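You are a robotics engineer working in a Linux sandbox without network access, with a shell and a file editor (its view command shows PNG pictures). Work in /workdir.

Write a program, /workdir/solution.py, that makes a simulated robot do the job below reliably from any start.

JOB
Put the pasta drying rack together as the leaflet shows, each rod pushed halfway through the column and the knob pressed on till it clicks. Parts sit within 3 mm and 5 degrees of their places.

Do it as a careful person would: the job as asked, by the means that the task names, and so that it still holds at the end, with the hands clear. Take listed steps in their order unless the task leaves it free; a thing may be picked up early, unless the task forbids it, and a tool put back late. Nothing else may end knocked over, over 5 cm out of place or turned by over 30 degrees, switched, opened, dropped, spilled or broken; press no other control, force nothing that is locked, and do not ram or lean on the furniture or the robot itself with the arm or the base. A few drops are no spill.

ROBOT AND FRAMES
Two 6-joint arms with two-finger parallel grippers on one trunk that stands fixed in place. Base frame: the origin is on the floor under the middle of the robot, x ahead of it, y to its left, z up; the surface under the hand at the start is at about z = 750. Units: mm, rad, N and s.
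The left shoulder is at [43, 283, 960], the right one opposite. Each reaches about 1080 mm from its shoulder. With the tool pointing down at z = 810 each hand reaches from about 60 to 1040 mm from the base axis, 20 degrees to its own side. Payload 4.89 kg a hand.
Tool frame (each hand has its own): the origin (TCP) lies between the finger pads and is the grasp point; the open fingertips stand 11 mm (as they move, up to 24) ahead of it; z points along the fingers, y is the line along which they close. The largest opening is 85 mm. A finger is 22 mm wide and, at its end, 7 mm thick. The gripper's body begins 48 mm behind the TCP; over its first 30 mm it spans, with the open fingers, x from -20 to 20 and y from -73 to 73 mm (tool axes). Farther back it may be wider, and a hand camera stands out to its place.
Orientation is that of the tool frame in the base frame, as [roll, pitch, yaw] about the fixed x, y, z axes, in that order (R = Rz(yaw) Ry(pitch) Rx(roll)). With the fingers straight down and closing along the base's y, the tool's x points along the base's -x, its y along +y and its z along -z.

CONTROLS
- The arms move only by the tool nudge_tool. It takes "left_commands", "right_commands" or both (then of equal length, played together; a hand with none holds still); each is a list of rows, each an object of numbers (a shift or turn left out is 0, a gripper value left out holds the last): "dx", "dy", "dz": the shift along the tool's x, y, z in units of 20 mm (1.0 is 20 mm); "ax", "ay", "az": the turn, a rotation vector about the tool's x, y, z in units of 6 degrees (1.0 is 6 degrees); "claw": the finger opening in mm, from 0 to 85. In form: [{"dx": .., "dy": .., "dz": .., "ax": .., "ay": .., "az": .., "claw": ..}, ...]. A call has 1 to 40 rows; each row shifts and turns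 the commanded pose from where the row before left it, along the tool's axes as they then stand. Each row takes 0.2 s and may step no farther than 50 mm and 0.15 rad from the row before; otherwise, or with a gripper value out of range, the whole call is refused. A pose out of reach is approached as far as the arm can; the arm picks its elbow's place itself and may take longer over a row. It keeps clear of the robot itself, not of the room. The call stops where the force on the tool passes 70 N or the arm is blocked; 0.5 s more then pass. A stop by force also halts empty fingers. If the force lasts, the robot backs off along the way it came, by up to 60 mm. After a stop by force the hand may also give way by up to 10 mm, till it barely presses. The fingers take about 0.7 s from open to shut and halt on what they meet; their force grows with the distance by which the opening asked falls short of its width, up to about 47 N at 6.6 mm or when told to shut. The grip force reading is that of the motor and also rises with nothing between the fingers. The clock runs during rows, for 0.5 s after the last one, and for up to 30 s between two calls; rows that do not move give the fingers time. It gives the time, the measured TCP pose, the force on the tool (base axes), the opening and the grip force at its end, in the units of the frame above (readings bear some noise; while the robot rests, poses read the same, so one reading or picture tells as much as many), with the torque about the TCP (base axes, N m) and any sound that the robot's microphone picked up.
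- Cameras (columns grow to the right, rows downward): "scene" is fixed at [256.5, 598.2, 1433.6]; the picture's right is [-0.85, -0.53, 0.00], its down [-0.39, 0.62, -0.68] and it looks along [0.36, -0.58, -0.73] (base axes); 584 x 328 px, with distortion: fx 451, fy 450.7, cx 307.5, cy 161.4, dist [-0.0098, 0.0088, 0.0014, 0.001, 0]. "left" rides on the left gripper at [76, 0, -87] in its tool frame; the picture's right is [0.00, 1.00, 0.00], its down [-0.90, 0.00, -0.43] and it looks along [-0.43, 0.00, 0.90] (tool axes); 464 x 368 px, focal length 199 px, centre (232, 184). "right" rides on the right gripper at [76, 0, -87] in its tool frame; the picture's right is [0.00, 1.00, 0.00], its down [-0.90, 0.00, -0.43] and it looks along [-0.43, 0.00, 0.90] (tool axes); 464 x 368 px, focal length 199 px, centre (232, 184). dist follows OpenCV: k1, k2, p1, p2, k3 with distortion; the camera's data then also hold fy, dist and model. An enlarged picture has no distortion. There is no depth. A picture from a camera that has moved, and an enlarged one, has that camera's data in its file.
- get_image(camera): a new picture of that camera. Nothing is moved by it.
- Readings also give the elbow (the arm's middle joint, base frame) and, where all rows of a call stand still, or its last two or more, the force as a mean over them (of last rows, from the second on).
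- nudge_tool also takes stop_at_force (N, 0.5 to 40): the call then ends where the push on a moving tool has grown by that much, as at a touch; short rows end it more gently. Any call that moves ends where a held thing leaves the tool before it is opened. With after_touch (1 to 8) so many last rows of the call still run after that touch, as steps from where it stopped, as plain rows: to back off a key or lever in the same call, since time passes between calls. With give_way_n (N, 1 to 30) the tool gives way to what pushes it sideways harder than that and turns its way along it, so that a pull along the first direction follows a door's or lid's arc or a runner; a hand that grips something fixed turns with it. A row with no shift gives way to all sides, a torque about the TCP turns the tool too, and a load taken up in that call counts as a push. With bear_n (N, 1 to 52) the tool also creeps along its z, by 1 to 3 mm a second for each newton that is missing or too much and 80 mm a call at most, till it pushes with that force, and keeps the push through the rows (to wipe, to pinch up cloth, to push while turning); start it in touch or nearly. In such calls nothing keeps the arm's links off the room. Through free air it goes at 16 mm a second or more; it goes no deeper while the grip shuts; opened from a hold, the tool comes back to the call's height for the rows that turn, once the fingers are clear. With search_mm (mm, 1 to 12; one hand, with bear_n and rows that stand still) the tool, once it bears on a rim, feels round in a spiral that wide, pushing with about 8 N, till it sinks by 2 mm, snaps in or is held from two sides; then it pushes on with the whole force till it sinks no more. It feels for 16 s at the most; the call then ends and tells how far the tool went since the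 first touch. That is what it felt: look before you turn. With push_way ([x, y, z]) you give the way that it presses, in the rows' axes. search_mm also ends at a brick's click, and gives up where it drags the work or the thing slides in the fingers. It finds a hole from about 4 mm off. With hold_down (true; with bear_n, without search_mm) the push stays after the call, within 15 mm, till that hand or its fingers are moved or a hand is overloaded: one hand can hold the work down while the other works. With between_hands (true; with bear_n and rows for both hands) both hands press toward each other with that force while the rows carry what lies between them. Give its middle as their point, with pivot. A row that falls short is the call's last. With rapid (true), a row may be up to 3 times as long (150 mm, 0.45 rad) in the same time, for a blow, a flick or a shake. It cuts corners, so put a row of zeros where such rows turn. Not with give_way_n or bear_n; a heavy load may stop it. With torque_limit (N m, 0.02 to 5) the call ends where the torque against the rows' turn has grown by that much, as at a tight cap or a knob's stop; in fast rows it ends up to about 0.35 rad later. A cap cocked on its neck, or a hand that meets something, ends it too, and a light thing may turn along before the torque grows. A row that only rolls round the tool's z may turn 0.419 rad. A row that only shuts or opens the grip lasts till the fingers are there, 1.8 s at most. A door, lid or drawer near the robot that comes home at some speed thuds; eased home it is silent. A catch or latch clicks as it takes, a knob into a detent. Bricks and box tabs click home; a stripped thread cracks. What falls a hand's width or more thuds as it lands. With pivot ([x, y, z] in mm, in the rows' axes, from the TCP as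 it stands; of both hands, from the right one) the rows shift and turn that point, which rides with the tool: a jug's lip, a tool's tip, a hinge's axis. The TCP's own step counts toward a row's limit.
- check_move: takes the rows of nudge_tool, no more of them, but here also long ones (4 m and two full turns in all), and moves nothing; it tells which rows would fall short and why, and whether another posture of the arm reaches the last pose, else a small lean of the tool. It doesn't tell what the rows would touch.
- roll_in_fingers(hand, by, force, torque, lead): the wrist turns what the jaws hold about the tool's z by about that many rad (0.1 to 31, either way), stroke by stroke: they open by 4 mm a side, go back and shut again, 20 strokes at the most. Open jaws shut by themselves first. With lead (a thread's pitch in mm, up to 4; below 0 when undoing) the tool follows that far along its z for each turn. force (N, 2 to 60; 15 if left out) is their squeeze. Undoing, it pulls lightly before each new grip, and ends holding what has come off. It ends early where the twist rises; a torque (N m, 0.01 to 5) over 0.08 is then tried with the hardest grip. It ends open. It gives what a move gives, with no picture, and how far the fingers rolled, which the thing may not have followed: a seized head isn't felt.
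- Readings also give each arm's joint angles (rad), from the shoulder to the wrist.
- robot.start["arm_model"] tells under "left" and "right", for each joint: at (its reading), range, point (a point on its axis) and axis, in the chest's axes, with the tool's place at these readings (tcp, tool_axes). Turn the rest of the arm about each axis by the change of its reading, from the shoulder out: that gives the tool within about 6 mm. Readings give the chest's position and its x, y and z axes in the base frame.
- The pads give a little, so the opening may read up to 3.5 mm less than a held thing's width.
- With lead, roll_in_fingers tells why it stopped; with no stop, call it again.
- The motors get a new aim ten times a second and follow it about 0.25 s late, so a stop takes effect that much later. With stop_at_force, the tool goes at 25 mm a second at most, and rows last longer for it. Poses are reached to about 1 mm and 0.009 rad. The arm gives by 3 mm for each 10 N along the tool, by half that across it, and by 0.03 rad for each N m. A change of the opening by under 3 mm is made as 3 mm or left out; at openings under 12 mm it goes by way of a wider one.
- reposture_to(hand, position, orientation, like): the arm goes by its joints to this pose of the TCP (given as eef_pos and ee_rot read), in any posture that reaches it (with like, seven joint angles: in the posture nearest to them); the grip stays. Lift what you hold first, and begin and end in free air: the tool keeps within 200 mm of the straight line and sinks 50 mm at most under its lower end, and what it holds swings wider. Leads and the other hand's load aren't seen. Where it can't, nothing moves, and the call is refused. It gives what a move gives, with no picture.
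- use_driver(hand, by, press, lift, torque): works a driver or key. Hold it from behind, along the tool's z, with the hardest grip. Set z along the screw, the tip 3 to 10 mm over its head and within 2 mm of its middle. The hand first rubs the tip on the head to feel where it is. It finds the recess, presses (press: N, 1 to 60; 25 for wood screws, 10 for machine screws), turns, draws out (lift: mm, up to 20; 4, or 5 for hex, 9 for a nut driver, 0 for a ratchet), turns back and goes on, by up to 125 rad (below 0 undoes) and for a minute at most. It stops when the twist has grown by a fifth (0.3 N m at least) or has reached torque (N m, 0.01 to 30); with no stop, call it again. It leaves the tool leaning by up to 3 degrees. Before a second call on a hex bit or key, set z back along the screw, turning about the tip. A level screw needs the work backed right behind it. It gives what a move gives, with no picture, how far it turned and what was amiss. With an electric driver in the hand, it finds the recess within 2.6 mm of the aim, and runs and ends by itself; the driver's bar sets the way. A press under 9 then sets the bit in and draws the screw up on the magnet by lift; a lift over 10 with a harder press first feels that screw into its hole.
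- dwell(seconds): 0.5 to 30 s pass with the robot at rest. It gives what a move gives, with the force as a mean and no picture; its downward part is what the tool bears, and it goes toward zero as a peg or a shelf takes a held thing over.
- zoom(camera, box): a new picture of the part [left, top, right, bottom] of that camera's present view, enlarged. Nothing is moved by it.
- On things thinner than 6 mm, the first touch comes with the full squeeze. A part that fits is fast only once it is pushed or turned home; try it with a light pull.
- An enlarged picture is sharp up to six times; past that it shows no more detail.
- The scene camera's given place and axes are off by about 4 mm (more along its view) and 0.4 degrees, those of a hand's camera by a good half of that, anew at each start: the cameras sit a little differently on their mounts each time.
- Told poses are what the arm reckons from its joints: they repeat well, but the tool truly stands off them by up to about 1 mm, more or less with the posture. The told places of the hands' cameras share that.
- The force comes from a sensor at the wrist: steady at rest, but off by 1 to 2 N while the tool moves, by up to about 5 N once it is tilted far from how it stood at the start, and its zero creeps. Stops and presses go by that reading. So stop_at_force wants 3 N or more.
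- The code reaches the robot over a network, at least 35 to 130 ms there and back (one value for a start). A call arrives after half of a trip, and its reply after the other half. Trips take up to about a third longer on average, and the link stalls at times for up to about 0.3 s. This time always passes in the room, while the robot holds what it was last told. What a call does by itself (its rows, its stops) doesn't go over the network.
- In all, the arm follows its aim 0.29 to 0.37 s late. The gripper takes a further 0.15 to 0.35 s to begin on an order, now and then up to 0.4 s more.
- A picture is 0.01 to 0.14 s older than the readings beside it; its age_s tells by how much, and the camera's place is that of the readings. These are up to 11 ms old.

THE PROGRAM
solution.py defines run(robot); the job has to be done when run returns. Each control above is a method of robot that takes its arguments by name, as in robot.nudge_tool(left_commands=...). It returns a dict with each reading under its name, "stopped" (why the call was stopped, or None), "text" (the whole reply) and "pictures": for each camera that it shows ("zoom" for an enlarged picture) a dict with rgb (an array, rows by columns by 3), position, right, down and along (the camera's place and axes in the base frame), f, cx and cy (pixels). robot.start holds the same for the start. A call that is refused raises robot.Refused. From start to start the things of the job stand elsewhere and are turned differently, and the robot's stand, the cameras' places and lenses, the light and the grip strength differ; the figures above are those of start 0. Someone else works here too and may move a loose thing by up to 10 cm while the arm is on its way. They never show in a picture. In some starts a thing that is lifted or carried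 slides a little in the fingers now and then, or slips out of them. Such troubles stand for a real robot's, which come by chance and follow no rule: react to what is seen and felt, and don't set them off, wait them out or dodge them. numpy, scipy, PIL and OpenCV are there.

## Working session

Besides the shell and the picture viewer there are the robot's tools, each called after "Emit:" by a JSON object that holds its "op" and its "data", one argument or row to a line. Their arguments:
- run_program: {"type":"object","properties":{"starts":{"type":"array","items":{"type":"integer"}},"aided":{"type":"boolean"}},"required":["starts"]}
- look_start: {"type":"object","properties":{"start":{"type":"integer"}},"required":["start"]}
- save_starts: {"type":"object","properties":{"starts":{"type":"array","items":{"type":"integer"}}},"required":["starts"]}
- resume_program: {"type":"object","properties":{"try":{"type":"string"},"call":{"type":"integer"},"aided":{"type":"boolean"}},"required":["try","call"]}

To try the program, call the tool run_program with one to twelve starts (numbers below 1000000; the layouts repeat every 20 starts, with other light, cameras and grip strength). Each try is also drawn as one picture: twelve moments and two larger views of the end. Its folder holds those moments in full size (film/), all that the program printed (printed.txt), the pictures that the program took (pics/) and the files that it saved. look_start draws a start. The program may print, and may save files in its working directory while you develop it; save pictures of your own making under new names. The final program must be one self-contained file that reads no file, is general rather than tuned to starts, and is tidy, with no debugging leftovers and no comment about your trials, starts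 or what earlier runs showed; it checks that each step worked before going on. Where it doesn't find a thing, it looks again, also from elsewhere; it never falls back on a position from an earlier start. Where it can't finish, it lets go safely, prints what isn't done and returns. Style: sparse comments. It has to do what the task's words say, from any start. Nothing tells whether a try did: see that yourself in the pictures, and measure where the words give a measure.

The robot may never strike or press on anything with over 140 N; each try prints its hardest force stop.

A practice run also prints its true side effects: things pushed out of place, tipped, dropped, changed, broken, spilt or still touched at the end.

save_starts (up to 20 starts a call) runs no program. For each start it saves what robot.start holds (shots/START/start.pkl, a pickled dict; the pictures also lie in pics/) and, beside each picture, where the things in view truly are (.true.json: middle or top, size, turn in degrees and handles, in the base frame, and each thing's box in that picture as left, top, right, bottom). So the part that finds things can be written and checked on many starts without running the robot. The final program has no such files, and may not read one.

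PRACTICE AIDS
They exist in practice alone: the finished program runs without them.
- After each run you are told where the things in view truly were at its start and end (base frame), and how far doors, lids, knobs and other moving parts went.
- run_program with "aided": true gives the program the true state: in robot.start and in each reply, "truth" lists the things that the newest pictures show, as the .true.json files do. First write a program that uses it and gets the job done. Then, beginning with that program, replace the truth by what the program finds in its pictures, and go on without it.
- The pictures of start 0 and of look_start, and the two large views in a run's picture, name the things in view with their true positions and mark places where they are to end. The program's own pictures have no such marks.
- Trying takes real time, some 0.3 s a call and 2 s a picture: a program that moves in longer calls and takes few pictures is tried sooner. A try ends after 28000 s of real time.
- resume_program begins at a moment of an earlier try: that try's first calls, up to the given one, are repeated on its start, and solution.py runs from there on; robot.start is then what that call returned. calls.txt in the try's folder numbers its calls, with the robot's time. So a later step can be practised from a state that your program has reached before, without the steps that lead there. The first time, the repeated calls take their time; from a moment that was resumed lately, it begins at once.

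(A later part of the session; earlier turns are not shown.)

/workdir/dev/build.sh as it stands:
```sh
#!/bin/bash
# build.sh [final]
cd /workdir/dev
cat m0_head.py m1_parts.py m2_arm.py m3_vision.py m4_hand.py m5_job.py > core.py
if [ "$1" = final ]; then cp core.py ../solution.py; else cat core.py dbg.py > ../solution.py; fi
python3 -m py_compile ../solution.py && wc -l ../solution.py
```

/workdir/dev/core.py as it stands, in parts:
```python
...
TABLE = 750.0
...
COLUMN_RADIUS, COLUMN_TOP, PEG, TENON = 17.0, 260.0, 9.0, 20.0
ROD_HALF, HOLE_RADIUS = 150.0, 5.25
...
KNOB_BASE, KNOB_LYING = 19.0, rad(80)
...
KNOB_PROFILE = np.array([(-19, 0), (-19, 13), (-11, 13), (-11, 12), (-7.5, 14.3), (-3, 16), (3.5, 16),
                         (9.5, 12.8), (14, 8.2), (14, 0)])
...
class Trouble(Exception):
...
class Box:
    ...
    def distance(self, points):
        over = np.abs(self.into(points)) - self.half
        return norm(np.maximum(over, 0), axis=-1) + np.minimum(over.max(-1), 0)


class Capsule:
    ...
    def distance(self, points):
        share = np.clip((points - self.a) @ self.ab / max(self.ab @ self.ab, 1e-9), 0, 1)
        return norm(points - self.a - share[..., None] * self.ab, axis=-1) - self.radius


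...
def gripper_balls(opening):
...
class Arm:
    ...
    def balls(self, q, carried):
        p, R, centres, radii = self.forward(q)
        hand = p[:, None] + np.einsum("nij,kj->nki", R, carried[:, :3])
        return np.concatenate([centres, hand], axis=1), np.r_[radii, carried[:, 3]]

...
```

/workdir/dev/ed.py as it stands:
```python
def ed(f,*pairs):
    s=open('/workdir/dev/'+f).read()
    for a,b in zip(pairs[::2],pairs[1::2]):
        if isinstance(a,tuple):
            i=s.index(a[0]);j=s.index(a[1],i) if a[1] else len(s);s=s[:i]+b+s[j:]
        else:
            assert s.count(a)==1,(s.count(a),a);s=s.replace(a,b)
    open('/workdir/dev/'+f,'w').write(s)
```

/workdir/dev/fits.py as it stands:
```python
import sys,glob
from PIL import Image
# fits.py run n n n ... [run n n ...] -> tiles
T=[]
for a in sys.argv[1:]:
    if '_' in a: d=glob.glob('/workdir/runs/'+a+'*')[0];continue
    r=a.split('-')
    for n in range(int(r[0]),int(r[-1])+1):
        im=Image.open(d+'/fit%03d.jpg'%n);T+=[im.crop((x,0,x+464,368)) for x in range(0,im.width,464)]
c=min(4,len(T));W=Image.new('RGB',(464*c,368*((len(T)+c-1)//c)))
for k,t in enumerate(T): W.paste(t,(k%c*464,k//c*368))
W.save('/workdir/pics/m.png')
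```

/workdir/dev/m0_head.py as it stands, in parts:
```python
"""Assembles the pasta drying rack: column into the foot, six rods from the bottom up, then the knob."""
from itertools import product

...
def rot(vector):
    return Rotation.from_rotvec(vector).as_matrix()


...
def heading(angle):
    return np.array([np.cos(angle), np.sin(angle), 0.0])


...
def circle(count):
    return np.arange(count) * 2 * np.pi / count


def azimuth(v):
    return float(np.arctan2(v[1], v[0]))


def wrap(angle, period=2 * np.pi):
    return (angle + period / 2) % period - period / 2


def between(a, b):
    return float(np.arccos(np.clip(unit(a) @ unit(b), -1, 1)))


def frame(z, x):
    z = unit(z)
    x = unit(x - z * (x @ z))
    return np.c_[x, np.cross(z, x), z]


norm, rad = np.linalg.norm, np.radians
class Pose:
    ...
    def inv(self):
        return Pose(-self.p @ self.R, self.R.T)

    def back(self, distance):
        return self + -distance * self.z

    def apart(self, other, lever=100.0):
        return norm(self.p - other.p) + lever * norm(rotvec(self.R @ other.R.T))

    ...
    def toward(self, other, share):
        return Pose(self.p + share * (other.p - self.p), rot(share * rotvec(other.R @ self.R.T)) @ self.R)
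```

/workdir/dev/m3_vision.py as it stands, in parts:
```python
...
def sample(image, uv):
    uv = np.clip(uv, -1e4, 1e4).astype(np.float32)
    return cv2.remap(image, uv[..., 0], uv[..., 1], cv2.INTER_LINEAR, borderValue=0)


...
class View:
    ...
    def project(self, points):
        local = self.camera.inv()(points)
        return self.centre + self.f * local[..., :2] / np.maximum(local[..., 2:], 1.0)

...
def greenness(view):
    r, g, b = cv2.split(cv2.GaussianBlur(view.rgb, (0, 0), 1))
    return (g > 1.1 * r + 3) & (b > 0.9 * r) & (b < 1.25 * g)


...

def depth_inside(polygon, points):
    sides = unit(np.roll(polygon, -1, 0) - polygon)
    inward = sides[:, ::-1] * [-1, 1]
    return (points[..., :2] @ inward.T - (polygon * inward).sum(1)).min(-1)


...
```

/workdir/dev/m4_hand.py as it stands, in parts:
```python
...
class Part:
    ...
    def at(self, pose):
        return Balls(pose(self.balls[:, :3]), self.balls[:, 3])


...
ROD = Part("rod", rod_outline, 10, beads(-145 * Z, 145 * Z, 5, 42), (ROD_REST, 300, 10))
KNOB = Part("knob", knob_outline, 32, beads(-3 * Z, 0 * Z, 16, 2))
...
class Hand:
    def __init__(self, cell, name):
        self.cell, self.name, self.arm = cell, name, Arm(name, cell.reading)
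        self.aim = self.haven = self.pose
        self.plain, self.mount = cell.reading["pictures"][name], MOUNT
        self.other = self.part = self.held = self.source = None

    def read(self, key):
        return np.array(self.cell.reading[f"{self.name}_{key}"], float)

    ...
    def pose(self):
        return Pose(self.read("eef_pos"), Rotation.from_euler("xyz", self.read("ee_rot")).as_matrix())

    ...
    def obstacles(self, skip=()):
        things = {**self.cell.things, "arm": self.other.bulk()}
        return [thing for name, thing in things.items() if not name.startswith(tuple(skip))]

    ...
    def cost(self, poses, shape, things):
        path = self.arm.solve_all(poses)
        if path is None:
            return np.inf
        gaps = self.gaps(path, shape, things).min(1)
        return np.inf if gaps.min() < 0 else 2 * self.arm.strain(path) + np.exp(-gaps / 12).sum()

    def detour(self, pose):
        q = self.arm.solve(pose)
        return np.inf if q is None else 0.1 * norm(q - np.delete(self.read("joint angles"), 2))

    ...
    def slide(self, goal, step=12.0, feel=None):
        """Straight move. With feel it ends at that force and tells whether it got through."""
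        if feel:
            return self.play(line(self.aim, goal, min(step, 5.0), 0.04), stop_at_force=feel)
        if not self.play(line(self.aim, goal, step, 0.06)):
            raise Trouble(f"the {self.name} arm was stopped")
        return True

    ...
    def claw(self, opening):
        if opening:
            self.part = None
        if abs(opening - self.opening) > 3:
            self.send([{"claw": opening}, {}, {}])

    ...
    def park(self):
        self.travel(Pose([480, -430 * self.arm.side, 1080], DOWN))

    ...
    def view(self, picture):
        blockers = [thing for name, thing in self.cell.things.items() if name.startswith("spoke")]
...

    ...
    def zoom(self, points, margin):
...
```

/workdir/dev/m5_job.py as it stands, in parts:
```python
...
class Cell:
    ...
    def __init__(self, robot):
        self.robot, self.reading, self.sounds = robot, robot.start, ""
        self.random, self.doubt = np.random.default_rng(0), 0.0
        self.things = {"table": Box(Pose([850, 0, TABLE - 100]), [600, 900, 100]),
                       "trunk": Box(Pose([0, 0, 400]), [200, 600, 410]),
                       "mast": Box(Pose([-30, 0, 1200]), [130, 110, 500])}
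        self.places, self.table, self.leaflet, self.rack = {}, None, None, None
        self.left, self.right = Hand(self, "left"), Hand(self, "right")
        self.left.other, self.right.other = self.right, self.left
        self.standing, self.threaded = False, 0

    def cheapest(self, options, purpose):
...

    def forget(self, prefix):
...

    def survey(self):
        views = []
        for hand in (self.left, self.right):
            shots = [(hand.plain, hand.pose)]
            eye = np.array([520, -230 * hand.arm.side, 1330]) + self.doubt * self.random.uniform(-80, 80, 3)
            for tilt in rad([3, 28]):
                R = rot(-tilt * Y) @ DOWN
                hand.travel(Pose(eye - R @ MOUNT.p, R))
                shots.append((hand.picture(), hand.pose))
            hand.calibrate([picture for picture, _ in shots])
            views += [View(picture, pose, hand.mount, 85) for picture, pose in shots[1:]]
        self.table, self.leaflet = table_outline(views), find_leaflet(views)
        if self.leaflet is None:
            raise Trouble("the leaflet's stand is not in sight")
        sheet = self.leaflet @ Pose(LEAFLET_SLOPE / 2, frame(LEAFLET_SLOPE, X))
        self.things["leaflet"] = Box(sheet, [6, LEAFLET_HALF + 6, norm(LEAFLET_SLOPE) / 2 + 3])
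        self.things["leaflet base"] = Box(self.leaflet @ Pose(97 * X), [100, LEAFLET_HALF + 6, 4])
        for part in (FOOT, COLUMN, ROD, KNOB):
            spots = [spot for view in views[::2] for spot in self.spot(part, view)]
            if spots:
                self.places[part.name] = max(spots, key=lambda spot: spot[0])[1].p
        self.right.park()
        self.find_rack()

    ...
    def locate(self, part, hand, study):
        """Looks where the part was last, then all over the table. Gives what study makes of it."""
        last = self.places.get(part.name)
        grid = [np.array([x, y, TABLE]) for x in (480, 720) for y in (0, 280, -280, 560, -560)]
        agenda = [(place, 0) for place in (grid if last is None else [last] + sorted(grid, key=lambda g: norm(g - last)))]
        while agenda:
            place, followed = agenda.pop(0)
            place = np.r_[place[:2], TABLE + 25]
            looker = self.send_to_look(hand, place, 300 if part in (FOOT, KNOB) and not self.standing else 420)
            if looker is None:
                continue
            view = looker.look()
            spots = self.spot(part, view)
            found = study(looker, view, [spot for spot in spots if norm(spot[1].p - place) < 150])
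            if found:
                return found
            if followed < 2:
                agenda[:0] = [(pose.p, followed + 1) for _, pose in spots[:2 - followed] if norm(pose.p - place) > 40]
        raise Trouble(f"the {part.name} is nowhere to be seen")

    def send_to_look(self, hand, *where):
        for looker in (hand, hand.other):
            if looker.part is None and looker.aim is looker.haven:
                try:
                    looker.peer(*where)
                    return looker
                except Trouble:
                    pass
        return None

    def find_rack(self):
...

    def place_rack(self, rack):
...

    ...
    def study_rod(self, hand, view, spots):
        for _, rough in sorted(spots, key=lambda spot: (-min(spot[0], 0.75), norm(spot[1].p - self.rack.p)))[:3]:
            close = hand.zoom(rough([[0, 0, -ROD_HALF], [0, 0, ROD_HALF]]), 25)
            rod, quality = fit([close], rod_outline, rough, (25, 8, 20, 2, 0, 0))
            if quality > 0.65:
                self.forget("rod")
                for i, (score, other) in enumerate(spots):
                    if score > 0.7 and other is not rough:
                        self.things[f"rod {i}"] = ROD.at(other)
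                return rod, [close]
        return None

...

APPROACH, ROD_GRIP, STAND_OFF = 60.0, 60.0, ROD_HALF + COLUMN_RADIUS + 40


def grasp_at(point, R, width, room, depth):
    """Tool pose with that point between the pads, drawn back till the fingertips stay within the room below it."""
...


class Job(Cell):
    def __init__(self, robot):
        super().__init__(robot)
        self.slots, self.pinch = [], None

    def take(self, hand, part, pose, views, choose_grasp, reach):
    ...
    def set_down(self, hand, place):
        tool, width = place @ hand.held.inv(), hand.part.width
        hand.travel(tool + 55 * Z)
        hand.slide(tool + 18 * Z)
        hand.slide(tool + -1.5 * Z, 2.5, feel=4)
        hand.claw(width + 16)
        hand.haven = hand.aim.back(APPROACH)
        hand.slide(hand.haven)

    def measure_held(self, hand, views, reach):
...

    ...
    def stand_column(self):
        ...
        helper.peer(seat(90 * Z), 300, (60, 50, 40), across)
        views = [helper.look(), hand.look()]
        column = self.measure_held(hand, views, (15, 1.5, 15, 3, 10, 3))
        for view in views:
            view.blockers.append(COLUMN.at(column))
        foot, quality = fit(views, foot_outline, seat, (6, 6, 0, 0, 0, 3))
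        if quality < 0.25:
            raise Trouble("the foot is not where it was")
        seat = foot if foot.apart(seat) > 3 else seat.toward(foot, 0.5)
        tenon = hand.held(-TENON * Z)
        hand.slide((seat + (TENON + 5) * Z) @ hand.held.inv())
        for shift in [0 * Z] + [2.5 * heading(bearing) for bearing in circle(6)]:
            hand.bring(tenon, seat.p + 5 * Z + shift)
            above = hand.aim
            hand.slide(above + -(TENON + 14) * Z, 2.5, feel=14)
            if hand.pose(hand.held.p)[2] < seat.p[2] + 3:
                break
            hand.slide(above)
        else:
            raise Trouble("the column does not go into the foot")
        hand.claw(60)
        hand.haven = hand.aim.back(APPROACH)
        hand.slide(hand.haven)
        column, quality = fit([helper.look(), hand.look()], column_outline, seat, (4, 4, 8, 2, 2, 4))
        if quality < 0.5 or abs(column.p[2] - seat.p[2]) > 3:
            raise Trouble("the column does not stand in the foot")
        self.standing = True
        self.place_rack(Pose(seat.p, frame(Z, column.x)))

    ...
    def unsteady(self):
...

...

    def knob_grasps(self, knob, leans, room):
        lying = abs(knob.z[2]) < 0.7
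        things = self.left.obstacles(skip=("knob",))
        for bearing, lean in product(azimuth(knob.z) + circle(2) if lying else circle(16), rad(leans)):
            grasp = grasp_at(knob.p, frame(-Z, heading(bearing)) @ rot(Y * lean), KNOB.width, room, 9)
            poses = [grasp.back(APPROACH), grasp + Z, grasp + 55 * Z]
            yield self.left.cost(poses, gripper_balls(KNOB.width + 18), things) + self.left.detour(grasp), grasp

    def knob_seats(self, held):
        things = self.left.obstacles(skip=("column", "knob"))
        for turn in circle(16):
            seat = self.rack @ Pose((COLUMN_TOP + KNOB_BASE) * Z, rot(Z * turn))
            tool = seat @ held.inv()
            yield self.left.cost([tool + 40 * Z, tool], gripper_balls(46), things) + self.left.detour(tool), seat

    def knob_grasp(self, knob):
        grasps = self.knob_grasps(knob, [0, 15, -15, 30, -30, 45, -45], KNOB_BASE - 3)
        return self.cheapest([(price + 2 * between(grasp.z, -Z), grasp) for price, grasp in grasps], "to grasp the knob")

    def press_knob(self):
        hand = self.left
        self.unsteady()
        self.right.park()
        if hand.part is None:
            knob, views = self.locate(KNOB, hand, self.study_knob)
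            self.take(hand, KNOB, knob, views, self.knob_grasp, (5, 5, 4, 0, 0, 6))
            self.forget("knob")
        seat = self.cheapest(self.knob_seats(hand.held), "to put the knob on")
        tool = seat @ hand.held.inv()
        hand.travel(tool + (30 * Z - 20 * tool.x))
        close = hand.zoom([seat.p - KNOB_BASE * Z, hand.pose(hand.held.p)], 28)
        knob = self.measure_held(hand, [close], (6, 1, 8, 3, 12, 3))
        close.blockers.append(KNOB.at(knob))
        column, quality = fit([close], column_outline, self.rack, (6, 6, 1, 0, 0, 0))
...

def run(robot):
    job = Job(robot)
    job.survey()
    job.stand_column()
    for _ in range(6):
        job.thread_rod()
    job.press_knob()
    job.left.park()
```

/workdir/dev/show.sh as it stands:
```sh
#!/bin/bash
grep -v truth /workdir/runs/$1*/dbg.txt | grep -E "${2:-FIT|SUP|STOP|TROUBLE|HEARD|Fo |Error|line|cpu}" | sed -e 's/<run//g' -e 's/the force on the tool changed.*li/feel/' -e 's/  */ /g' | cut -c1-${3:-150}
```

```bash
cd /workdir/dev; python3 - <<'EOF'
from ed import ed
ed('m4_hand.py',"self.other = self.part = self.held = self.source = None","self.other = self.part = self.held = self.source = self.pinch = None")
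ed('m5_job.py',
"if looker.part is None and looker.aim is looker.haven:","if not looker.part and not looker.pinch:",
"        self.slots, self.pinch = [], None\n","        self.slots = []\n",
"self.places, self.table, self.leaflet, self.rack = {}, None, None, None","self.places, self.bare, self.table, self.leaflet, self.rack = {}, [], None, None, None",
'''                self.places[part.name] = max(spots, key=lambda spot: spot[0])[1].p
''','''                top = max(score for score, _ in spots) - (0.2 if part is ROD else 0)
                self.places[part.name] = np.median([pose.p for score, pose in spots if score >= top], axis=0)
        self.bare = np.vstack([bare_spots(view) for view in views])
''',
"[spot for spot in spots if norm(spot[1].p - place) < 150]","[spot for spot in spots if norm(spot[1].p - place) < 170]",
'''                        self.things[f"rod {i}"] = ROD.at(other)
''','''                        self.things[f"rod {i}"] = ROD.at(other)
''',
'''        seat = foot if foot.apart(seat) > 3 else seat.toward(foot, 0.5)
        tenon = hand.held(-TENON * Z)
''','''        if foot.apart(seat) > 4:
            self.place_rack(foot)
        seat, tenon = foot, hand.held(-TENON * Z)
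''',
"self.place_rack(Pose(seat.p, frame(Z, column.x)))","self.place_rack(Pose(self.rack.p, frame(Z, column.x)))\n        helper.park()",
("    def knob_grasps(","    def knob_seats"),
'''    def knob_grasps(self, knob, leans):
        hand, things = self.left, self.left.obstacles(skip=("knob",))
        bearings = azimuth(knob.z) + circle(2) if abs(knob.z[2]) < 0.7 else circle(16)
        for bearing, lean in product(bearings, rad(leans)):
            R = frame(-Z, heading(bearing)) @ rot(Y * lean)
            grasp = grasp_at(knob.p, R, KNOB.width, knob_height(knob.z) - 2, 9)
            poses = [grasp.back(APPROACH), grasp + Z, grasp + 55 * Z]
            yield hand.cost(poses, gripper_balls(KNOB.width + 18), things) + hand.detour(grasp), grasp

    def knob_rests(self, held):
        """Where on the bare table the knob can be left, upright or else on its side."""
        hand, things = self.left, self.left.obstacles(skip=("knob",))
        room = np.min([thing.distance(self.bare) for thing in hand.obstacles(skip=("knob", "table"))], axis=0)
        spots = self.bare[(room > 70) & (norm(self.bare - self.rack.p, axis=1) > KNOB_BERTH + 30)]
        spots = spots[np.argsort(norm(spots - self.places["knob"], axis=1) - 0.5 * spots[:, 1])][:12:4]
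        for tilt, spot, bearing in product((0, KNOB_LYING, -KNOB_LYING), spots, circle(8)):
            lean = wrap(np.arctan2(held.z[0], -held.z[2]) - tilt)
            if abs(lean) < rad(68):
                R = frame(-Z, heading(bearing)) @ rot(Y * lean) @ held.R
                rest = Pose(spot + knob_height(R[:, 2]) * Z, R)
                tool = rest @ held.inv()
                price = hand.cost([tool + 55 * Z, tool + Z, tool.back(APPROACH)], gripper_balls(KNOB.width + 16), things)
                yield price + 5 * abs(tilt) + lean ** 2 + hand.detour(tool), rest

    def turning_grasp(self, knob):
        leans = [0, 20, -20, 40, -40] if knob.z[2] > 0.7 else [20, -20, 30, -30, 40, -40, 50, -50, 60, -60]
        wanted = 0 if knob.z[2] > 0.7 else rad(40) if knob.z[2] > -0.7 else rad(50)
        grasps = [(price + 3 * abs(between(grasp.z, -Z) - wanted), grasp) for price, grasp in self.knob_grasps(knob, leans)]
        return self.cheapest([(price + min([p for p, _ in self.knob_rests(grasp.inv() @ knob)], default=np.inf), grasp)
                              for price, grasp in sorted(grasps, key=lambda option: option[0])[:20] if price < np.inf],
                             "to turn the knob over")

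    def ready_knob(self):
        """Gets the knob upright, by way of its side if need be, and clear of where the rods will stand out."""
        hand = self.left
        for _ in range(6):
            if hand.part is None:
                knob, views = self.locate(KNOB, hand, self.study_knob)
                self.things["knob"], self.places["knob"] = KNOB.at(knob), knob.p
                if knob.z[2] > 0.9 and (self.threaded or norm(knob.p - self.rack.p) > KNOB_BERTH):
                    return knob, views
                self.take(hand, KNOB, knob, views, self.turning_grasp, (5, 5, 4, 0, 0, 6))
                self.forget("knob")
            self.measure_held(hand, [hand.zoom(hand.pose(hand.held.p), 32)], (6, 1, 8, 3, 15, 3))
            self.set_down(hand, self.cheapest(self.knob_rests(hand.held), "to set the knob down"))
        raise Trouble("the knob does not stay upright")

''',
"self.knob_grasps(knob, [0, 15, -15, 30, -30, 45, -45], KNOB_BASE - 3)","self.knob_grasps(knob, [0, 15, -15, 30, -30, 45, -45])",
'''            knob, views = self.locate(KNOB, hand, self.study_knob)
            self.take(hand, KNOB, knob, views, self.knob_grasp''','''            self.take(hand, KNOB, *self.ready_knob(), self.knob_grasp''',
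"        tool, width = place @ hand.held.inv(), hand.part.width\n","        tool, width = place @ hand.held.inv(), hand.part.width\n        self.places[hand.part.name] = place(hand.part.balls[:, :3].mean(0))\n",
"APPROACH, ROD_GRIP, STAND_OFF = 60.0, 60.0, ROD_HALF + COLUMN_RADIUS + 40\n",'''APPROACH, ROD_GRIP, STAND_OFF, KNOB_BERTH = 60.0, 60.0, ROD_HALF + COLUMN_RADIUS + 40, 205.0


def knob_height(axis):
    return (KNOB_PROFILE @ [-axis[2], norm(axis[:2])]).max()
''',
("\n\ndef run(robot)",None),
'''
    # -------- setbacks

    def back_out(self):
        for hand in (self.right, self.left):
            if hand.pinch:
                self.unsteady()
            if hand.aim.apart(hand.haven) > 3:
                if hand.part is None:
                    hand.claw(min(hand.opening + 20, 85))
                if not hand.slide(hand.haven, feel=25) and hand.part:
                    hand.claw(hand.part.width + 16)
                    hand.slide(hand.aim.back(APPROACH), feel=25)
                hand.haven = hand.aim

    def put_back(self):
        for hand in (self.right, self.left):
            if hand.part is KNOB:
                self.set_down(hand, self.cheapest(self.knob_rests(hand.held), "to set the knob down"))
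            elif hand.part:
                self.set_down(hand, hand.source)

    def attempt(self, step):
        for failures in range(6):
            self.doubt = 0.3 * failures
            try:
                if failures:
                    self.back_out()
                if failures and failures % 2 == 0:
                    self.put_back()
                    if self.rack:
                        self.right.park()
                        self.find_rack()
                step()
                return None
            except (Trouble, self.robot.Refused) as trouble:
                reason = trouble
        return reason

    def withdraw(self):
        for action in (self.back_out, self.put_back, self.back_out, self.left.park, self.right.park):
            with suppress(Trouble, self.robot.Refused):
                action()


def run(robot):
    job = Job(robot)
    steps = [("finding the parts", job.survey), ("the column", job.stand_column), ("readying the knob", job.ready_knob),
             *((f"rod {k + 1}", job.thread_rod) for k in range(6)), ("the knob", job.press_knob)]
    for i, (_, step) in enumerate(steps):
        reason = job.attempt(step)
        if reason:
            print(f"Not done: {', '.join(name for name, _ in steps[i:])} ({reason}).")
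            break
    job.withdraw()
''')
s=open('m5_job.py').read().replace("self.pinch","self.left.pinch");open('m5_job.py','w').write(s)
ed('m0_head.py',"from itertools","from contextlib import suppress\nfrom itertools")
ed('m3_vision.py',"def depth_inside(",'''def bare_spots(view):
    grid = np.array([(x, y, TABLE) for x in range(350, 850, 30) for y in range(-300, 700, 30)])
    around = grid[:, None] + [radius * heading(angle) for radius in (25, 50, 75) for angle in circle(16)]
    return grid[sample(greenness(view).astype(np.float32), view.project(around)).mean(1) > 0.95]


def depth_inside(''')
EOF
./build.sh
```

```text
1491 ../solution.py
```

Emit:
{"op": "run_program", "data": {
  "starts": [0,7,10,18],
  "aided": true
}}

```text
start 0: the program ran to its end; ended at 354 s after 168 calls; force stops 0; side effects: none; picture: runs/012_start0/film.png
truly, at the start (base frame, mm): pasta rack foot middle [634.0, 83.0, 762.0], turned -14.0 degrees; rack column middle [599.0, 316.0, 783.0], turned -86.0 degrees; drying rod middle [576.0, -80.0, 775.0], turned 1.0 degrees; drying rod middle [576.0, -120.0, 775.0], turned 1.0 degrees; drying rod middle [577.0, -160.0, 775.0], turned 1.0 degrees; drying rod middle [577.0, -200.0, 775.0], turned 1.0 degrees; drying rod middle [577.0, -240.0, 775.0], turned 1.0 degrees; drying rod middle [578.0, -280.0, 775.0], turned 1.0 degrees; rack knob middle [490.0, 252.0, 774.0], turned 173.0 degrees; rod board middle [577.0, -181.0, 763.0], turned -89.0 degrees; column board middle [599.0, 332.0, 762.0], turned -86.0 degrees; pasta rack leaflet middle [901.0, -40.0, 883.0], turned -87.0 degrees
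truly, at the end (base frame, mm): pasta rack foot middle [635.0, 83.0, 762.0], turned -14.0 degrees; rack column middle [634.0, 83.0, 898.0], turned 165.0 degrees; drying rod middle [635.0, 86.0, 913.0], turned 91.0 degrees; drying rod middle [635.0, 83.0, 933.0], turned 120.0 degrees; drying rod middle [577.0, -160.0, 775.0], turned 0.0 degrees; drying rod middle [577.0, -200.0, 775.0], turned 1.0 degrees; drying rod middle [577.0, -240.0, 775.0], turned 1.0 degrees; drying rod middle [578.0, -280.0, 775.0], turned 1.0 degrees; rack knob middle [490.0, 252.0, 774.0], turned 173.0 degrees; column board middle [599.0, 332.0, 762.0], turned -86.0 degrees; rod board middle [577.0, -180.0, 763.0], turned -89.0 degrees
Not done: rod 3, rod 4, rod 5, rod 6, the knob (there is no room to push the rod in).

start 7: the program ran to its end; ended at 159 s after 78 calls; force stops 0; side effects: none; picture: runs/012_start7/film.png
truly, at the start (base frame, mm): pasta rack foot middle [630.0, 119.0, 762.0], turned -40.0 degrees; rack column middle [664.0, 397.0, 783.0], turned -92.0 degrees; drying rod middle [711.0, -89.0, 775.0], turned -7.0 degrees; drying rod middle [706.0, -128.0, 775.0], turned -7.0 degrees; drying rod middle [701.0, -168.0, 775.0], turned -7.0 degrees; drying rod middle [696.0, -208.0, 775.0], turned -7.0 degrees; drying rod middle [690.0, -247.0, 775.0], turned -7.0 degrees; drying rod middle [685.0, -287.0, 775.0], turned -7.0 degrees; rack knob middle [553.0, 280.0, 766.0], turned -175.0 degrees; column board middle [665.0, 414.0, 762.0], turned -92.0 degrees; rod board middle [698.0, -189.0, 763.0], turned -97.0 degrees; pasta rack leaflet middle [1028.0, 199.0, 883.0], turned -85.0 degrees
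truly, at the end (base frame, mm): pasta rack foot middle [630.0, 119.0, 762.0], turned -40.0 degrees; rack column middle [630.0, 120.0, 898.0], turned 140.0 degrees; drying rod middle [711.0, -89.0, 775.0], turned -7.0 degrees; drying rod middle [706.0, -128.0, 775.0], turned -7.0 degrees; drying rod middle [701.0, -168.0, 775.0], turned -7.0 degrees; drying rod middle [696.0, -208.0, 775.0], turned -7.0 degrees; drying rod middle [690.0, -247.0, 775.0], turned -7.0 degrees; drying rod middle [685.0, -287.0, 775.0], turned -7.0 degrees; rack knob middle [613.0, 326.0, 766.0], turned -55.0 degrees; column board middle [665.0, 415.0, 762.0], turned -92.0 degrees
Not done: readying the knob, rod 1, rod 2, rod 3, rod 4, rod 5, rod 6, the knob (there is no room to turn the knob over).

start 10: the program ran to its end; ended at 477 s after 235 calls; force stops 0; side effects: none; picture: runs/012_start10/film.png
truly, at the start (base frame, mm): pasta rack foot middle [721.0, 63.0, 762.0], turned -107.0 degrees; rack column middle [652.0, 315.0, 783.0], turned -84.0 degrees; drying rod middle [608.0, -129.0, 775.0], turned 1.0 degrees; drying rod middle [608.0, -169.0, 775.0], turned 1.0 degrees; drying rod middle [609.0, -209.0, 775.0], turned 1.0 degrees; drying rod middle [609.0, -249.0, 775.0], turned 1.0 degrees; drying rod middle [609.0, -289.0, 775.0], turned 1.0 degrees; drying rod middle [610.0, -329.0, 775.0], turned 1.0 degrees; rack knob middle [607.0, 157.0, 766.0], turned 179.0 degrees; rod board middle [609.0, -230.0, 763.0], turned -89.0 degrees; column board middle [651.0, 332.0, 762.0], turned -84.0 degrees; pasta rack leaflet middle [977.0, 24.0, 883.0], turned -91.0 degrees
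truly, at the end (base frame, mm): pasta rack foot middle [721.0, 63.0, 762.0], turned -107.0 degrees; rack column middle [721.0, 64.0, 898.0], turned -108.0 degrees; drying rod middle [721.0, 63.0, 913.0], turned -3.0 degrees; drying rod middle [720.0, 63.0, 933.0], turned 27.0 degrees; drying rod middle [719.0, 61.0, 953.0], turned 57.0 degrees; drying rod middle [720.0, 62.0, 973.0], turned 87.0 degrees; drying rod middle [721.0, 62.0, 993.0], turned 117.0 degrees; drying rod middle [605.0, -328.0, 775.0], turned 1.0 degrees; rack knob middle [652.0, 479.0, 766.0], turned 102.0 degrees; column board middle [651.0, 332.0, 762.0], turned -84.0 degrees; rod board middle [609.0, -229.0, 763.0], turned -89.0 degrees
Not done: rod 6, the knob (there is no room to push the rod in).

start 18: the program ran to its end; ended at 434 s after 197 calls; force stops 0; side effects: none; picture: runs/012_start18/film.png
truly, at the start (base frame, mm): pasta rack foot middle [770.0, 118.0, 762.0], turned -72.0 degrees; rack column middle [706.0, 334.0, 783.0], turned -84.0 degrees; drying rod middle [719.0, -52.0, 775.0], turned -1.0 degrees; drying rod middle [718.0, -92.0, 775.0], turned -1.0 degrees; drying rod middle [717.0, -132.0, 775.0], turned -1.0 degrees; drying rod middle [717.0, -172.0, 775.0], turned -1.0 degrees; drying rod middle [716.0, -212.0, 775.0], turned -1.0 degrees; drying rod middle [715.0, -252.0, 775.0], turned -1.0 degrees; rack knob middle [715.0, 426.0, 774.0], turned -92.0 degrees; rod board middle [717.0, -152.0, 763.0], turned -91.0 degrees; column board middle [705.0, 351.0, 762.0], turned -84.0 degrees; pasta rack leaflet middle [1001.0, 162.0, 883.0], turned -90.0 degrees
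truly, at the end (base frame, mm): pasta rack foot middle [770.0, 118.0, 762.0], turned -72.0 degrees; rack column middle [771.0, 118.0, 898.0], turned -72.0 degrees; drying rod middle [770.0, 118.0, 913.0], turned 33.0 degrees; drying rod middle [769.0, 116.0, 933.0], turned 63.0 degrees; drying rod middle [770.0, 118.0, 953.0], turned 93.0 degrees; drying rod middle [771.0, 117.0, 973.0], turned 123.0 degrees; drying rod middle [718.0, -211.0, 775.0], turned -2.0 degrees; drying rod middle [715.0, -251.0, 775.0], turned -1.0 degrees; rack knob middle [715.0, 426.0, 774.0], turned -92.0 degrees; column board middle [705.0, 351.0, 762.0], turned -84.0 degrees
Not done: rod 5, rod 6, the knob (there is no room to push the rod in).
```

```bash
cd /workdir; for r in 012 013 014 015; do echo == $r; dev/show.sh $r 'STOP|TROUBLE|HEARD|Error|line|cpu' 130 | head -30; done
```

```text
== 012
/workdir/runs/012_start0/dbg.txt:29 t=62 L slide<stand_column<attempt n=16 [635.5, 88.9, 886.7] F [-2.3, -0.9, 1.2] w 33.2 STOP st
/workdir/runs/012_start0/dbg.txt:33 t=68 L slide<stand_column<attempt n=16 [638.2, 88.5, 887.1] F [-2.5, -1.2, 0.3] w 33.2 STOP st
/workdir/runs/012_start0/dbg.txt:36 t=73 L slide<stand_column<attempt n=16 [637.3, 90.0, 886.9] F [-3.2, -1.0, 0.5] w 33.2 STOP st
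/workdir/runs/012_start0/dbg.txt:40 t=79 L slide<stand_column<attempt n=16 [634.6, 90.7, 886.7] F [-2.5, -1.3, 0.4] w 33.2 STOP st
/workdir/runs/012_start0/dbg.txt:45 t=86 L slide<stand_column<attempt n=16 [633.5, 89.1, 886.9] F [-3.6, -1.0, 1.3] w 33.2 STOP st
/workdir/runs/012_start0/dbg.txt:49 t=94 L slide<stand_column<attempt n=16 [634.5, 87.2, 866.8] F [-2.4, -0.8, 0.7] w 33.2 STOP st
/workdir/runs/012_start0/dbg.txt: TROUBLE ('there is no room to push the rod in',) cheapest<plan_threading<thread_rod
/workdir/runs/012_start0/dbg.txt: TROUBLE ('there is no room to push the rod in',) cheapest<plan_threading<thread_rod
/workdir/runs/012_start0/dbg.txt:125 t=256 R slide<set_down<put_back n=10 [510.2, -160.9, 787.6] F [1.3, -0.3, 0.2] w 9.7 STOP sto
/workdir/runs/012_start0/dbg.txt: TROUBLE ('there is no room to push the rod in',) cheapest<plan_threading<thread_rod
/workdir/runs/012_start0/dbg.txt: TROUBLE ('there is no room to push the rod in',) cheapest<plan_threading<thread_rod
/workdir/runs/012_start0/dbg.txt:145 t=299 R slide<set_down<put_back n=10 [508.2, -159.2, 789.7] F [1.0, 1.1, -0.2] w 9.7 STOP sto
/workdir/runs/012_start0/dbg.txt: TROUBLE ('there is no room to push the rod in',) cheapest<plan_threading<thread_rod
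/workdir/runs/012_start0/dbg.txt: TROUBLE ('there is no room to push the rod in',) cheapest<plan_threading<thread_rod
/workdir/runs/012_start0/dbg.txt:164 t=340 R slide<set_down<put_back n=10 [511.6, -159.4, 787.6] F [1.1, -0.7, -0.5] w 9.7 STOP st
/workdir/runs/012_start0/dbg.txt:cpu 17 calls 168 pics 43
/workdir/runs/012_start10/dbg.txt:28 t=59 L slide<stand_column<attempt n=16 [713.6, 64.6, 871.5] F [0.2, 3.1, -3.4] w 33.2 STOP st
/workdir/runs/012_start10/dbg.txt:50 t=106 L slide<set_down<ready_knob n=10 [639.1, 479.1, 779.2] F [-0.5, 3.3, -1.7] w 31.3 STOP 
/workdir/runs/012_start10/dbg.txt: TROUBLE ('there is no room to push the rod in',) cheapest<plan_threading<thread_rod
/workdir/runs/012_start10/dbg.txt: TROUBLE ('there is no room to push the rod in',) cheapest<plan_threading<thread_rod
/workdir/runs/012_start10/dbg.txt:192 t=386 R slide<set_down<put_back n=10 [541.9, -328.8, 785.5] F [0.5, -0.4, 0.5] w 9.7 STOP st
/workdir/runs/012_start10/dbg.txt: TROUBLE ('there is no room to push the rod in',) cheapest<plan_threading<thread_rod
/workdir/runs/012_start10/dbg.txt: TROUBLE ('there is no room to push the rod in',) cheapest<plan_threading<thread_rod
/workdir/runs/012_start10/dbg.txt:212 t=428 R slide<set_down<put_back n=10 [541.0, -328.5, 785.2] F [1.1, -0.6, 0.8] w 9.7 STOP st
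/workdir/runs/012_start10/dbg.txt: TROUBLE ('there is no room to push the rod in',) cheapest<plan_threading<thread_rod
/workdir/runs/012_start10/dbg.txt: TROUBLE ('there is no room to push the rod in',) cheapest<plan_threading<thread_rod
/workdir/runs/012_start10/dbg.txt:231 t=465 R slide<set_down<put_back n=10 [536.5, -330.5, 788.9] F [0.9, -1.3, -0.4] w 10.1 STOP 
/workdir/runs/012_start10/dbg.txt:cpu 24 calls 235 pics 66
/workdir/runs/012_start18/dbg.txt:31 t=68 L slide<stand_column<attempt n=16 [764.5, 114.3, 866.9] F [4.1, -1.8, -1.8] w 33.3 STOP 
/workdir/runs/012_start18/dbg.txt: TROUBLE ('there is no room to push the rod in',) cheapest<plan_threading<thread_rod
== 013
== 014
== 015grep: /workdir/runs/013*/dbg.txt: No such file or directory
grep: /workdir/runs/014*/dbg.txt: No such file or directory
grep: /workdir/runs/015*/dbg.txt: No such file or directory
```

```bash
cd /workdir; sed -i 's#runs/$1\*/dbg#runs/$1/dbg#; s/grep -v truth/grep -h -v truth/' dev/show.sh; sed -i "s#glob.glob('/workdir/runs/'+a+'\*')\[0\]#sorted(glob.glob('/workdir/runs/'+a+'*'))[0]#" dev/fits.py; for s in 0 7 10 18; do echo == $s; grep -E -B1 'FIT (3|9|10|11) ' runs/012_start$s/dbg.txt | grep -v -e '^--' -e ' n=' | sed 's/  */ /g; s/<run//g'| cut -c1-150; done; dev/show.sh 012_start7 'knob|TROU|STOP' 170
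```

```text
== 0
 truth [('foot', 634, 83, 762, -14, 0), ('lumn', 599, 316, 783, -86, 90), ('knob', 490, 252, 774, 173, 0)]
 FIT 3 study_foot<locate<find_rack foot q=1.00 d [ 3.4 -2.2 0. 0. -0. 0.2] at [633.9 82.5 774. ] z [0.0, 0.0, 1.0]
 truth [('foot', 634, 83, 762, -14, 0), ('lumn', 634, 82, 953, 165, 0), ('knob', 490, 252, 774, 173, 0)]
 FIT 9 measure_held<stand_column<attempt column q=0.68 d [ 0.2 -0.1 0.5 -0.7 -0.7 -0.1] at [634.9 80.7 828.1] z [-0.006, 0.015, 1.0]
 FIT 10 stand_column<attempt foot q=0.92 d [-0.7 -1.8 0. 0. 0. 0.1] at [635. 84.1 774. ] z [-0.0, 0.0, 1.0]
 truth [('foot', 634, 83, 762, -14, 0), ('lumn', 634, 83, 898, 165, 0), ('knob', 490, 252, 774, 173, 0)]
 FIT 11 stand_column<attempt column q=0.65 d [ 0.6 -0. -0.8 -0.1 0. -0.8] at [634.4 84.3 773.2] z [-0.001, -0.002, 1.0]
== 7
 truth [('foot', 630, 119, 762, -40, 0), ('lumn', 664, 397, 783, -92, 90), ('knob', 553, 280, 766, -175, 180)]
 FIT 3 study_foot<locate<find_rack foot q=1.00 d [ 2.4 -1.5 0. -0. 0. -0.1] at [630.8 119.4 774. ] z [-0.0, 0.0, 1.0]
 truth [('foot', 630, 119, 762, -40, 0), ('lumn', 632, 120, 953, 139, 0), ('knob', 553, 280, 766, -175, 180)]
 FIT 9 measure_held<stand_column<attempt column q=0.55 d [ 0.6 0.5 0.8 0.6 -0.2 0.6] at [631.7 119.3 827.4] z [-0.001, 0.004, 1.0]
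 FIT 10 stand_column<attempt foot q=0.99 d [ 1.4 0.4 -0. -0. 0. 0.1] at [629.5 120. 774. ] z [-0.0, -0.0, 1.0]
 truth [('foot', 630, 119, 762, -40, 0), ('lumn', 630, 120, 898, 140, 0), ('knob', 553, 280, 766, -175, 180)]
 FIT 11 stand_column<attempt column q=0.69 d [-0. -0.5 -0.5 -0. -0. 0.2] at [629.8 120.3 773.5] z [0.0, -0.0, 1.0]
== 10
 truth [('foot', 721, 63, 762, -107, 0), ('lumn', 652, 315, 783, -84, 90), ('knob', 607, 157, 766, 179, 80)]
 FIT 3 study_foot<locate<find_rack foot q=1.00 d [ 1.1 -0.2 0. -0. -0. -0.2] at [719.8 63.5 774. ] z [-0.0, -0.0, 1.0]
 truth [('foot', 721, 63, 762, -107, 0), ('lumn', 724, 62, 948, -109, 2), ('knob', 607, 157, 766, 179, 80)]
 FIT 9 measure_held<stand_column<attempt column q=0.81 d [5. 0.1 5.7 1.5 2.5 0.6] at [719. 62.9 821.8] z [0.042, 0.0, 0.999]
 FIT 10 stand_column<attempt foot q=0.79 d [-1.4 1.1 0. 0. -0. -0.1] at [721.2 64.6 774. ] z [0.0, 0.0, 1.0]
 truth [('foot', 721, 63, 762, -107, 0), ('lumn', 721, 64, 898, -108, 0), ('knob', 607, 157, 766, 179, 80)]
 FIT 11 stand_column<attempt column q=0.74 d [ 0.1 0.3 -1.2 0.2 0.1 -0. ] at [721.5 64.4 772.8] z [-0.004, -0.001, 1.0]
== 18
 truth [('foot', 770, 118, 762, -72, 0), ('lumn', 706, 334, 783, -84, 90), ('knob', 715, 426, 774, -92, 0)]
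 FIT 3 study_foot<locate<find_rack foot q=1.00 d [ 0.3 2. 0. -0. -0. 0.3] at [770.5 116.2 774. ] z [-0.0, 0.0, 1.0]
 truth [('foot', 770, 118, 762, -72, 0), ('lumn', 773, 118, 954, -74, 0), ('knob', 715, 426, 774, -92, 0)]
 FIT 9 measure_held<stand_column<attempt column q=0.74 d [-0.4 0.3 1.7 1.9 0. 1.1] at [772.6 116.7 828.9] z [0.004, 0.005, 1.0]
 FIT 10 stand_column<attempt foot q=0.96 d [-0.7 0.5 -0. -0. -0. 0. ] at [770.8 117.1 774. ] z [0.0, 0.0, 1.0]
 truth [('foot', 770, 118, 762, -72, 0), ('lumn', 770, 118, 898, -71, 0), ('knob', 715, 426, 774, -92, 0)]
 FIT 11 stand_column<attempt column q=0.80 d [-0.9 0.1 -1.2 0. -0. -0. ] at [770.5 117.9 772.8] z [-0.0, 0.0, 1.0]
30 t=64 L slide<stand_column<attempt n=16 [632.2, 123.8, 867.2] F [3.3, 0.2, 3.0] w 33.1 STOP stopped in row 14 (left hand): the force on the tool changed by as much as w
40 t=86 L travel<peer<study_knob n=25 [520.6, 218.0, 897.9] F [-1.0, -1.3, 0.6] w 85.0 
 FIT 12 study_knob<locate<ready_knob knob q=0.88 d [ 0. -0. -0. 0. -0. 0.] at [553.5 280.2 763.2] z [0.0, 0.0, -1.0]
42 t=89 L claw<take<ready_knob n=3 [520.7, 217.9, 897.9] F [-1.0, -1.6, 0.4] w 49.9 
43 t=92 L travel<take<ready_knob n=11 [499.6, 258.3, 813.1] F [-0.9, -3.1, 0.1] w 49.9 
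 FIT 13 take<ready_knob<attempt knob q=0.63 d [-0.1 0.2 0. 0. -0. 0.1] at [553.4 280.4 763.2] z [0.0, 0.0, -1.0]
 SUP take<ready_knob<attempt knob q=0.13
 TROUBLE ('the knob is not where it was',) take<ready_knob<attempt
49 t=103 L travel<peer<study_knob n=19 [603.5, 421.8, 881.2] F [1.9, -0.5, 1.1] w 85.0 
 FIT 14 study_knob<locate<ready_knob knob q=0.74 d [ 0. -0. 0. 0. -0. 0.3] at [615.2 329.3 765.8] z [0.827, 0.534, 0.174]
 TROUBLE ('there is no room to turn the knob over',) cheapest<turning_grasp<take
57 t=120 L travel<peer<study_knob n=19 [682.0, 376.0, 889.2] F [2.4, 2.0, 2.7] w 85.0 
 FIT 16 study_knob<locate<ready_knob knob q=0.79 d [ 0. 0. -0. 0. -0. -0.5] at [615.5 329. 765.7] z [0.83, 0.53, 0.174]
 TROUBLE ('there is no room to turn the knob over',) cheapest<turning_grasp<take
62 t=127 L travel<peer<study_knob n=14 [548.6, 295.6, 897.5] F [-0.5, -1.1, 0.4] w 85.0 
 FIT 17 study_knob<locate<ready_knob knob q=0.75 d [ 0. -0.3 0.4 -0. 0. 0.6] at [615.3 329.3 765.8] z [0.822, 0.542, 0.174]
 TROUBLE ('there is no room to turn the knob over',) cheapest<turning_grasp<take
70 t=143 L travel<peer<study_knob n=14 [706.6, 372.0, 872.6] F [2.5, 1.4, 2.1] w 85.0 
 FIT 19 study_knob<locate<ready_knob knob q=0.78 d [ 0.1 0.4 0.5 0. -0. 0.2] at [615.5 329. 766.2] z [0.827, 0.535, 0.174]
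 TROUBLE ('there is no room to turn the knob over',) cheapest<turning_grasp<take
75 t=152 L travel<peer<study_knob n=13 [612.8, 377.9, 907.2] F [1.2, -1.5, 0.3] w 85.0 
 FIT 20 study_knob<locate<ready_knob knob q=0.69 d [ 0.2 0.3 0.3 -0. 0. 0.2] at [615.1 328.5 765.8] z [0.827, 0.535, 0.174]
 TROUBLE ('there is no room to turn the knob over',) cheapest<turning_grasp<take
```

```bash
cd /workdir; python3 dev/fits.py 012_start0 9 10 012_start7 12-15 012_start10 12-15
```

```text
(no output)
```

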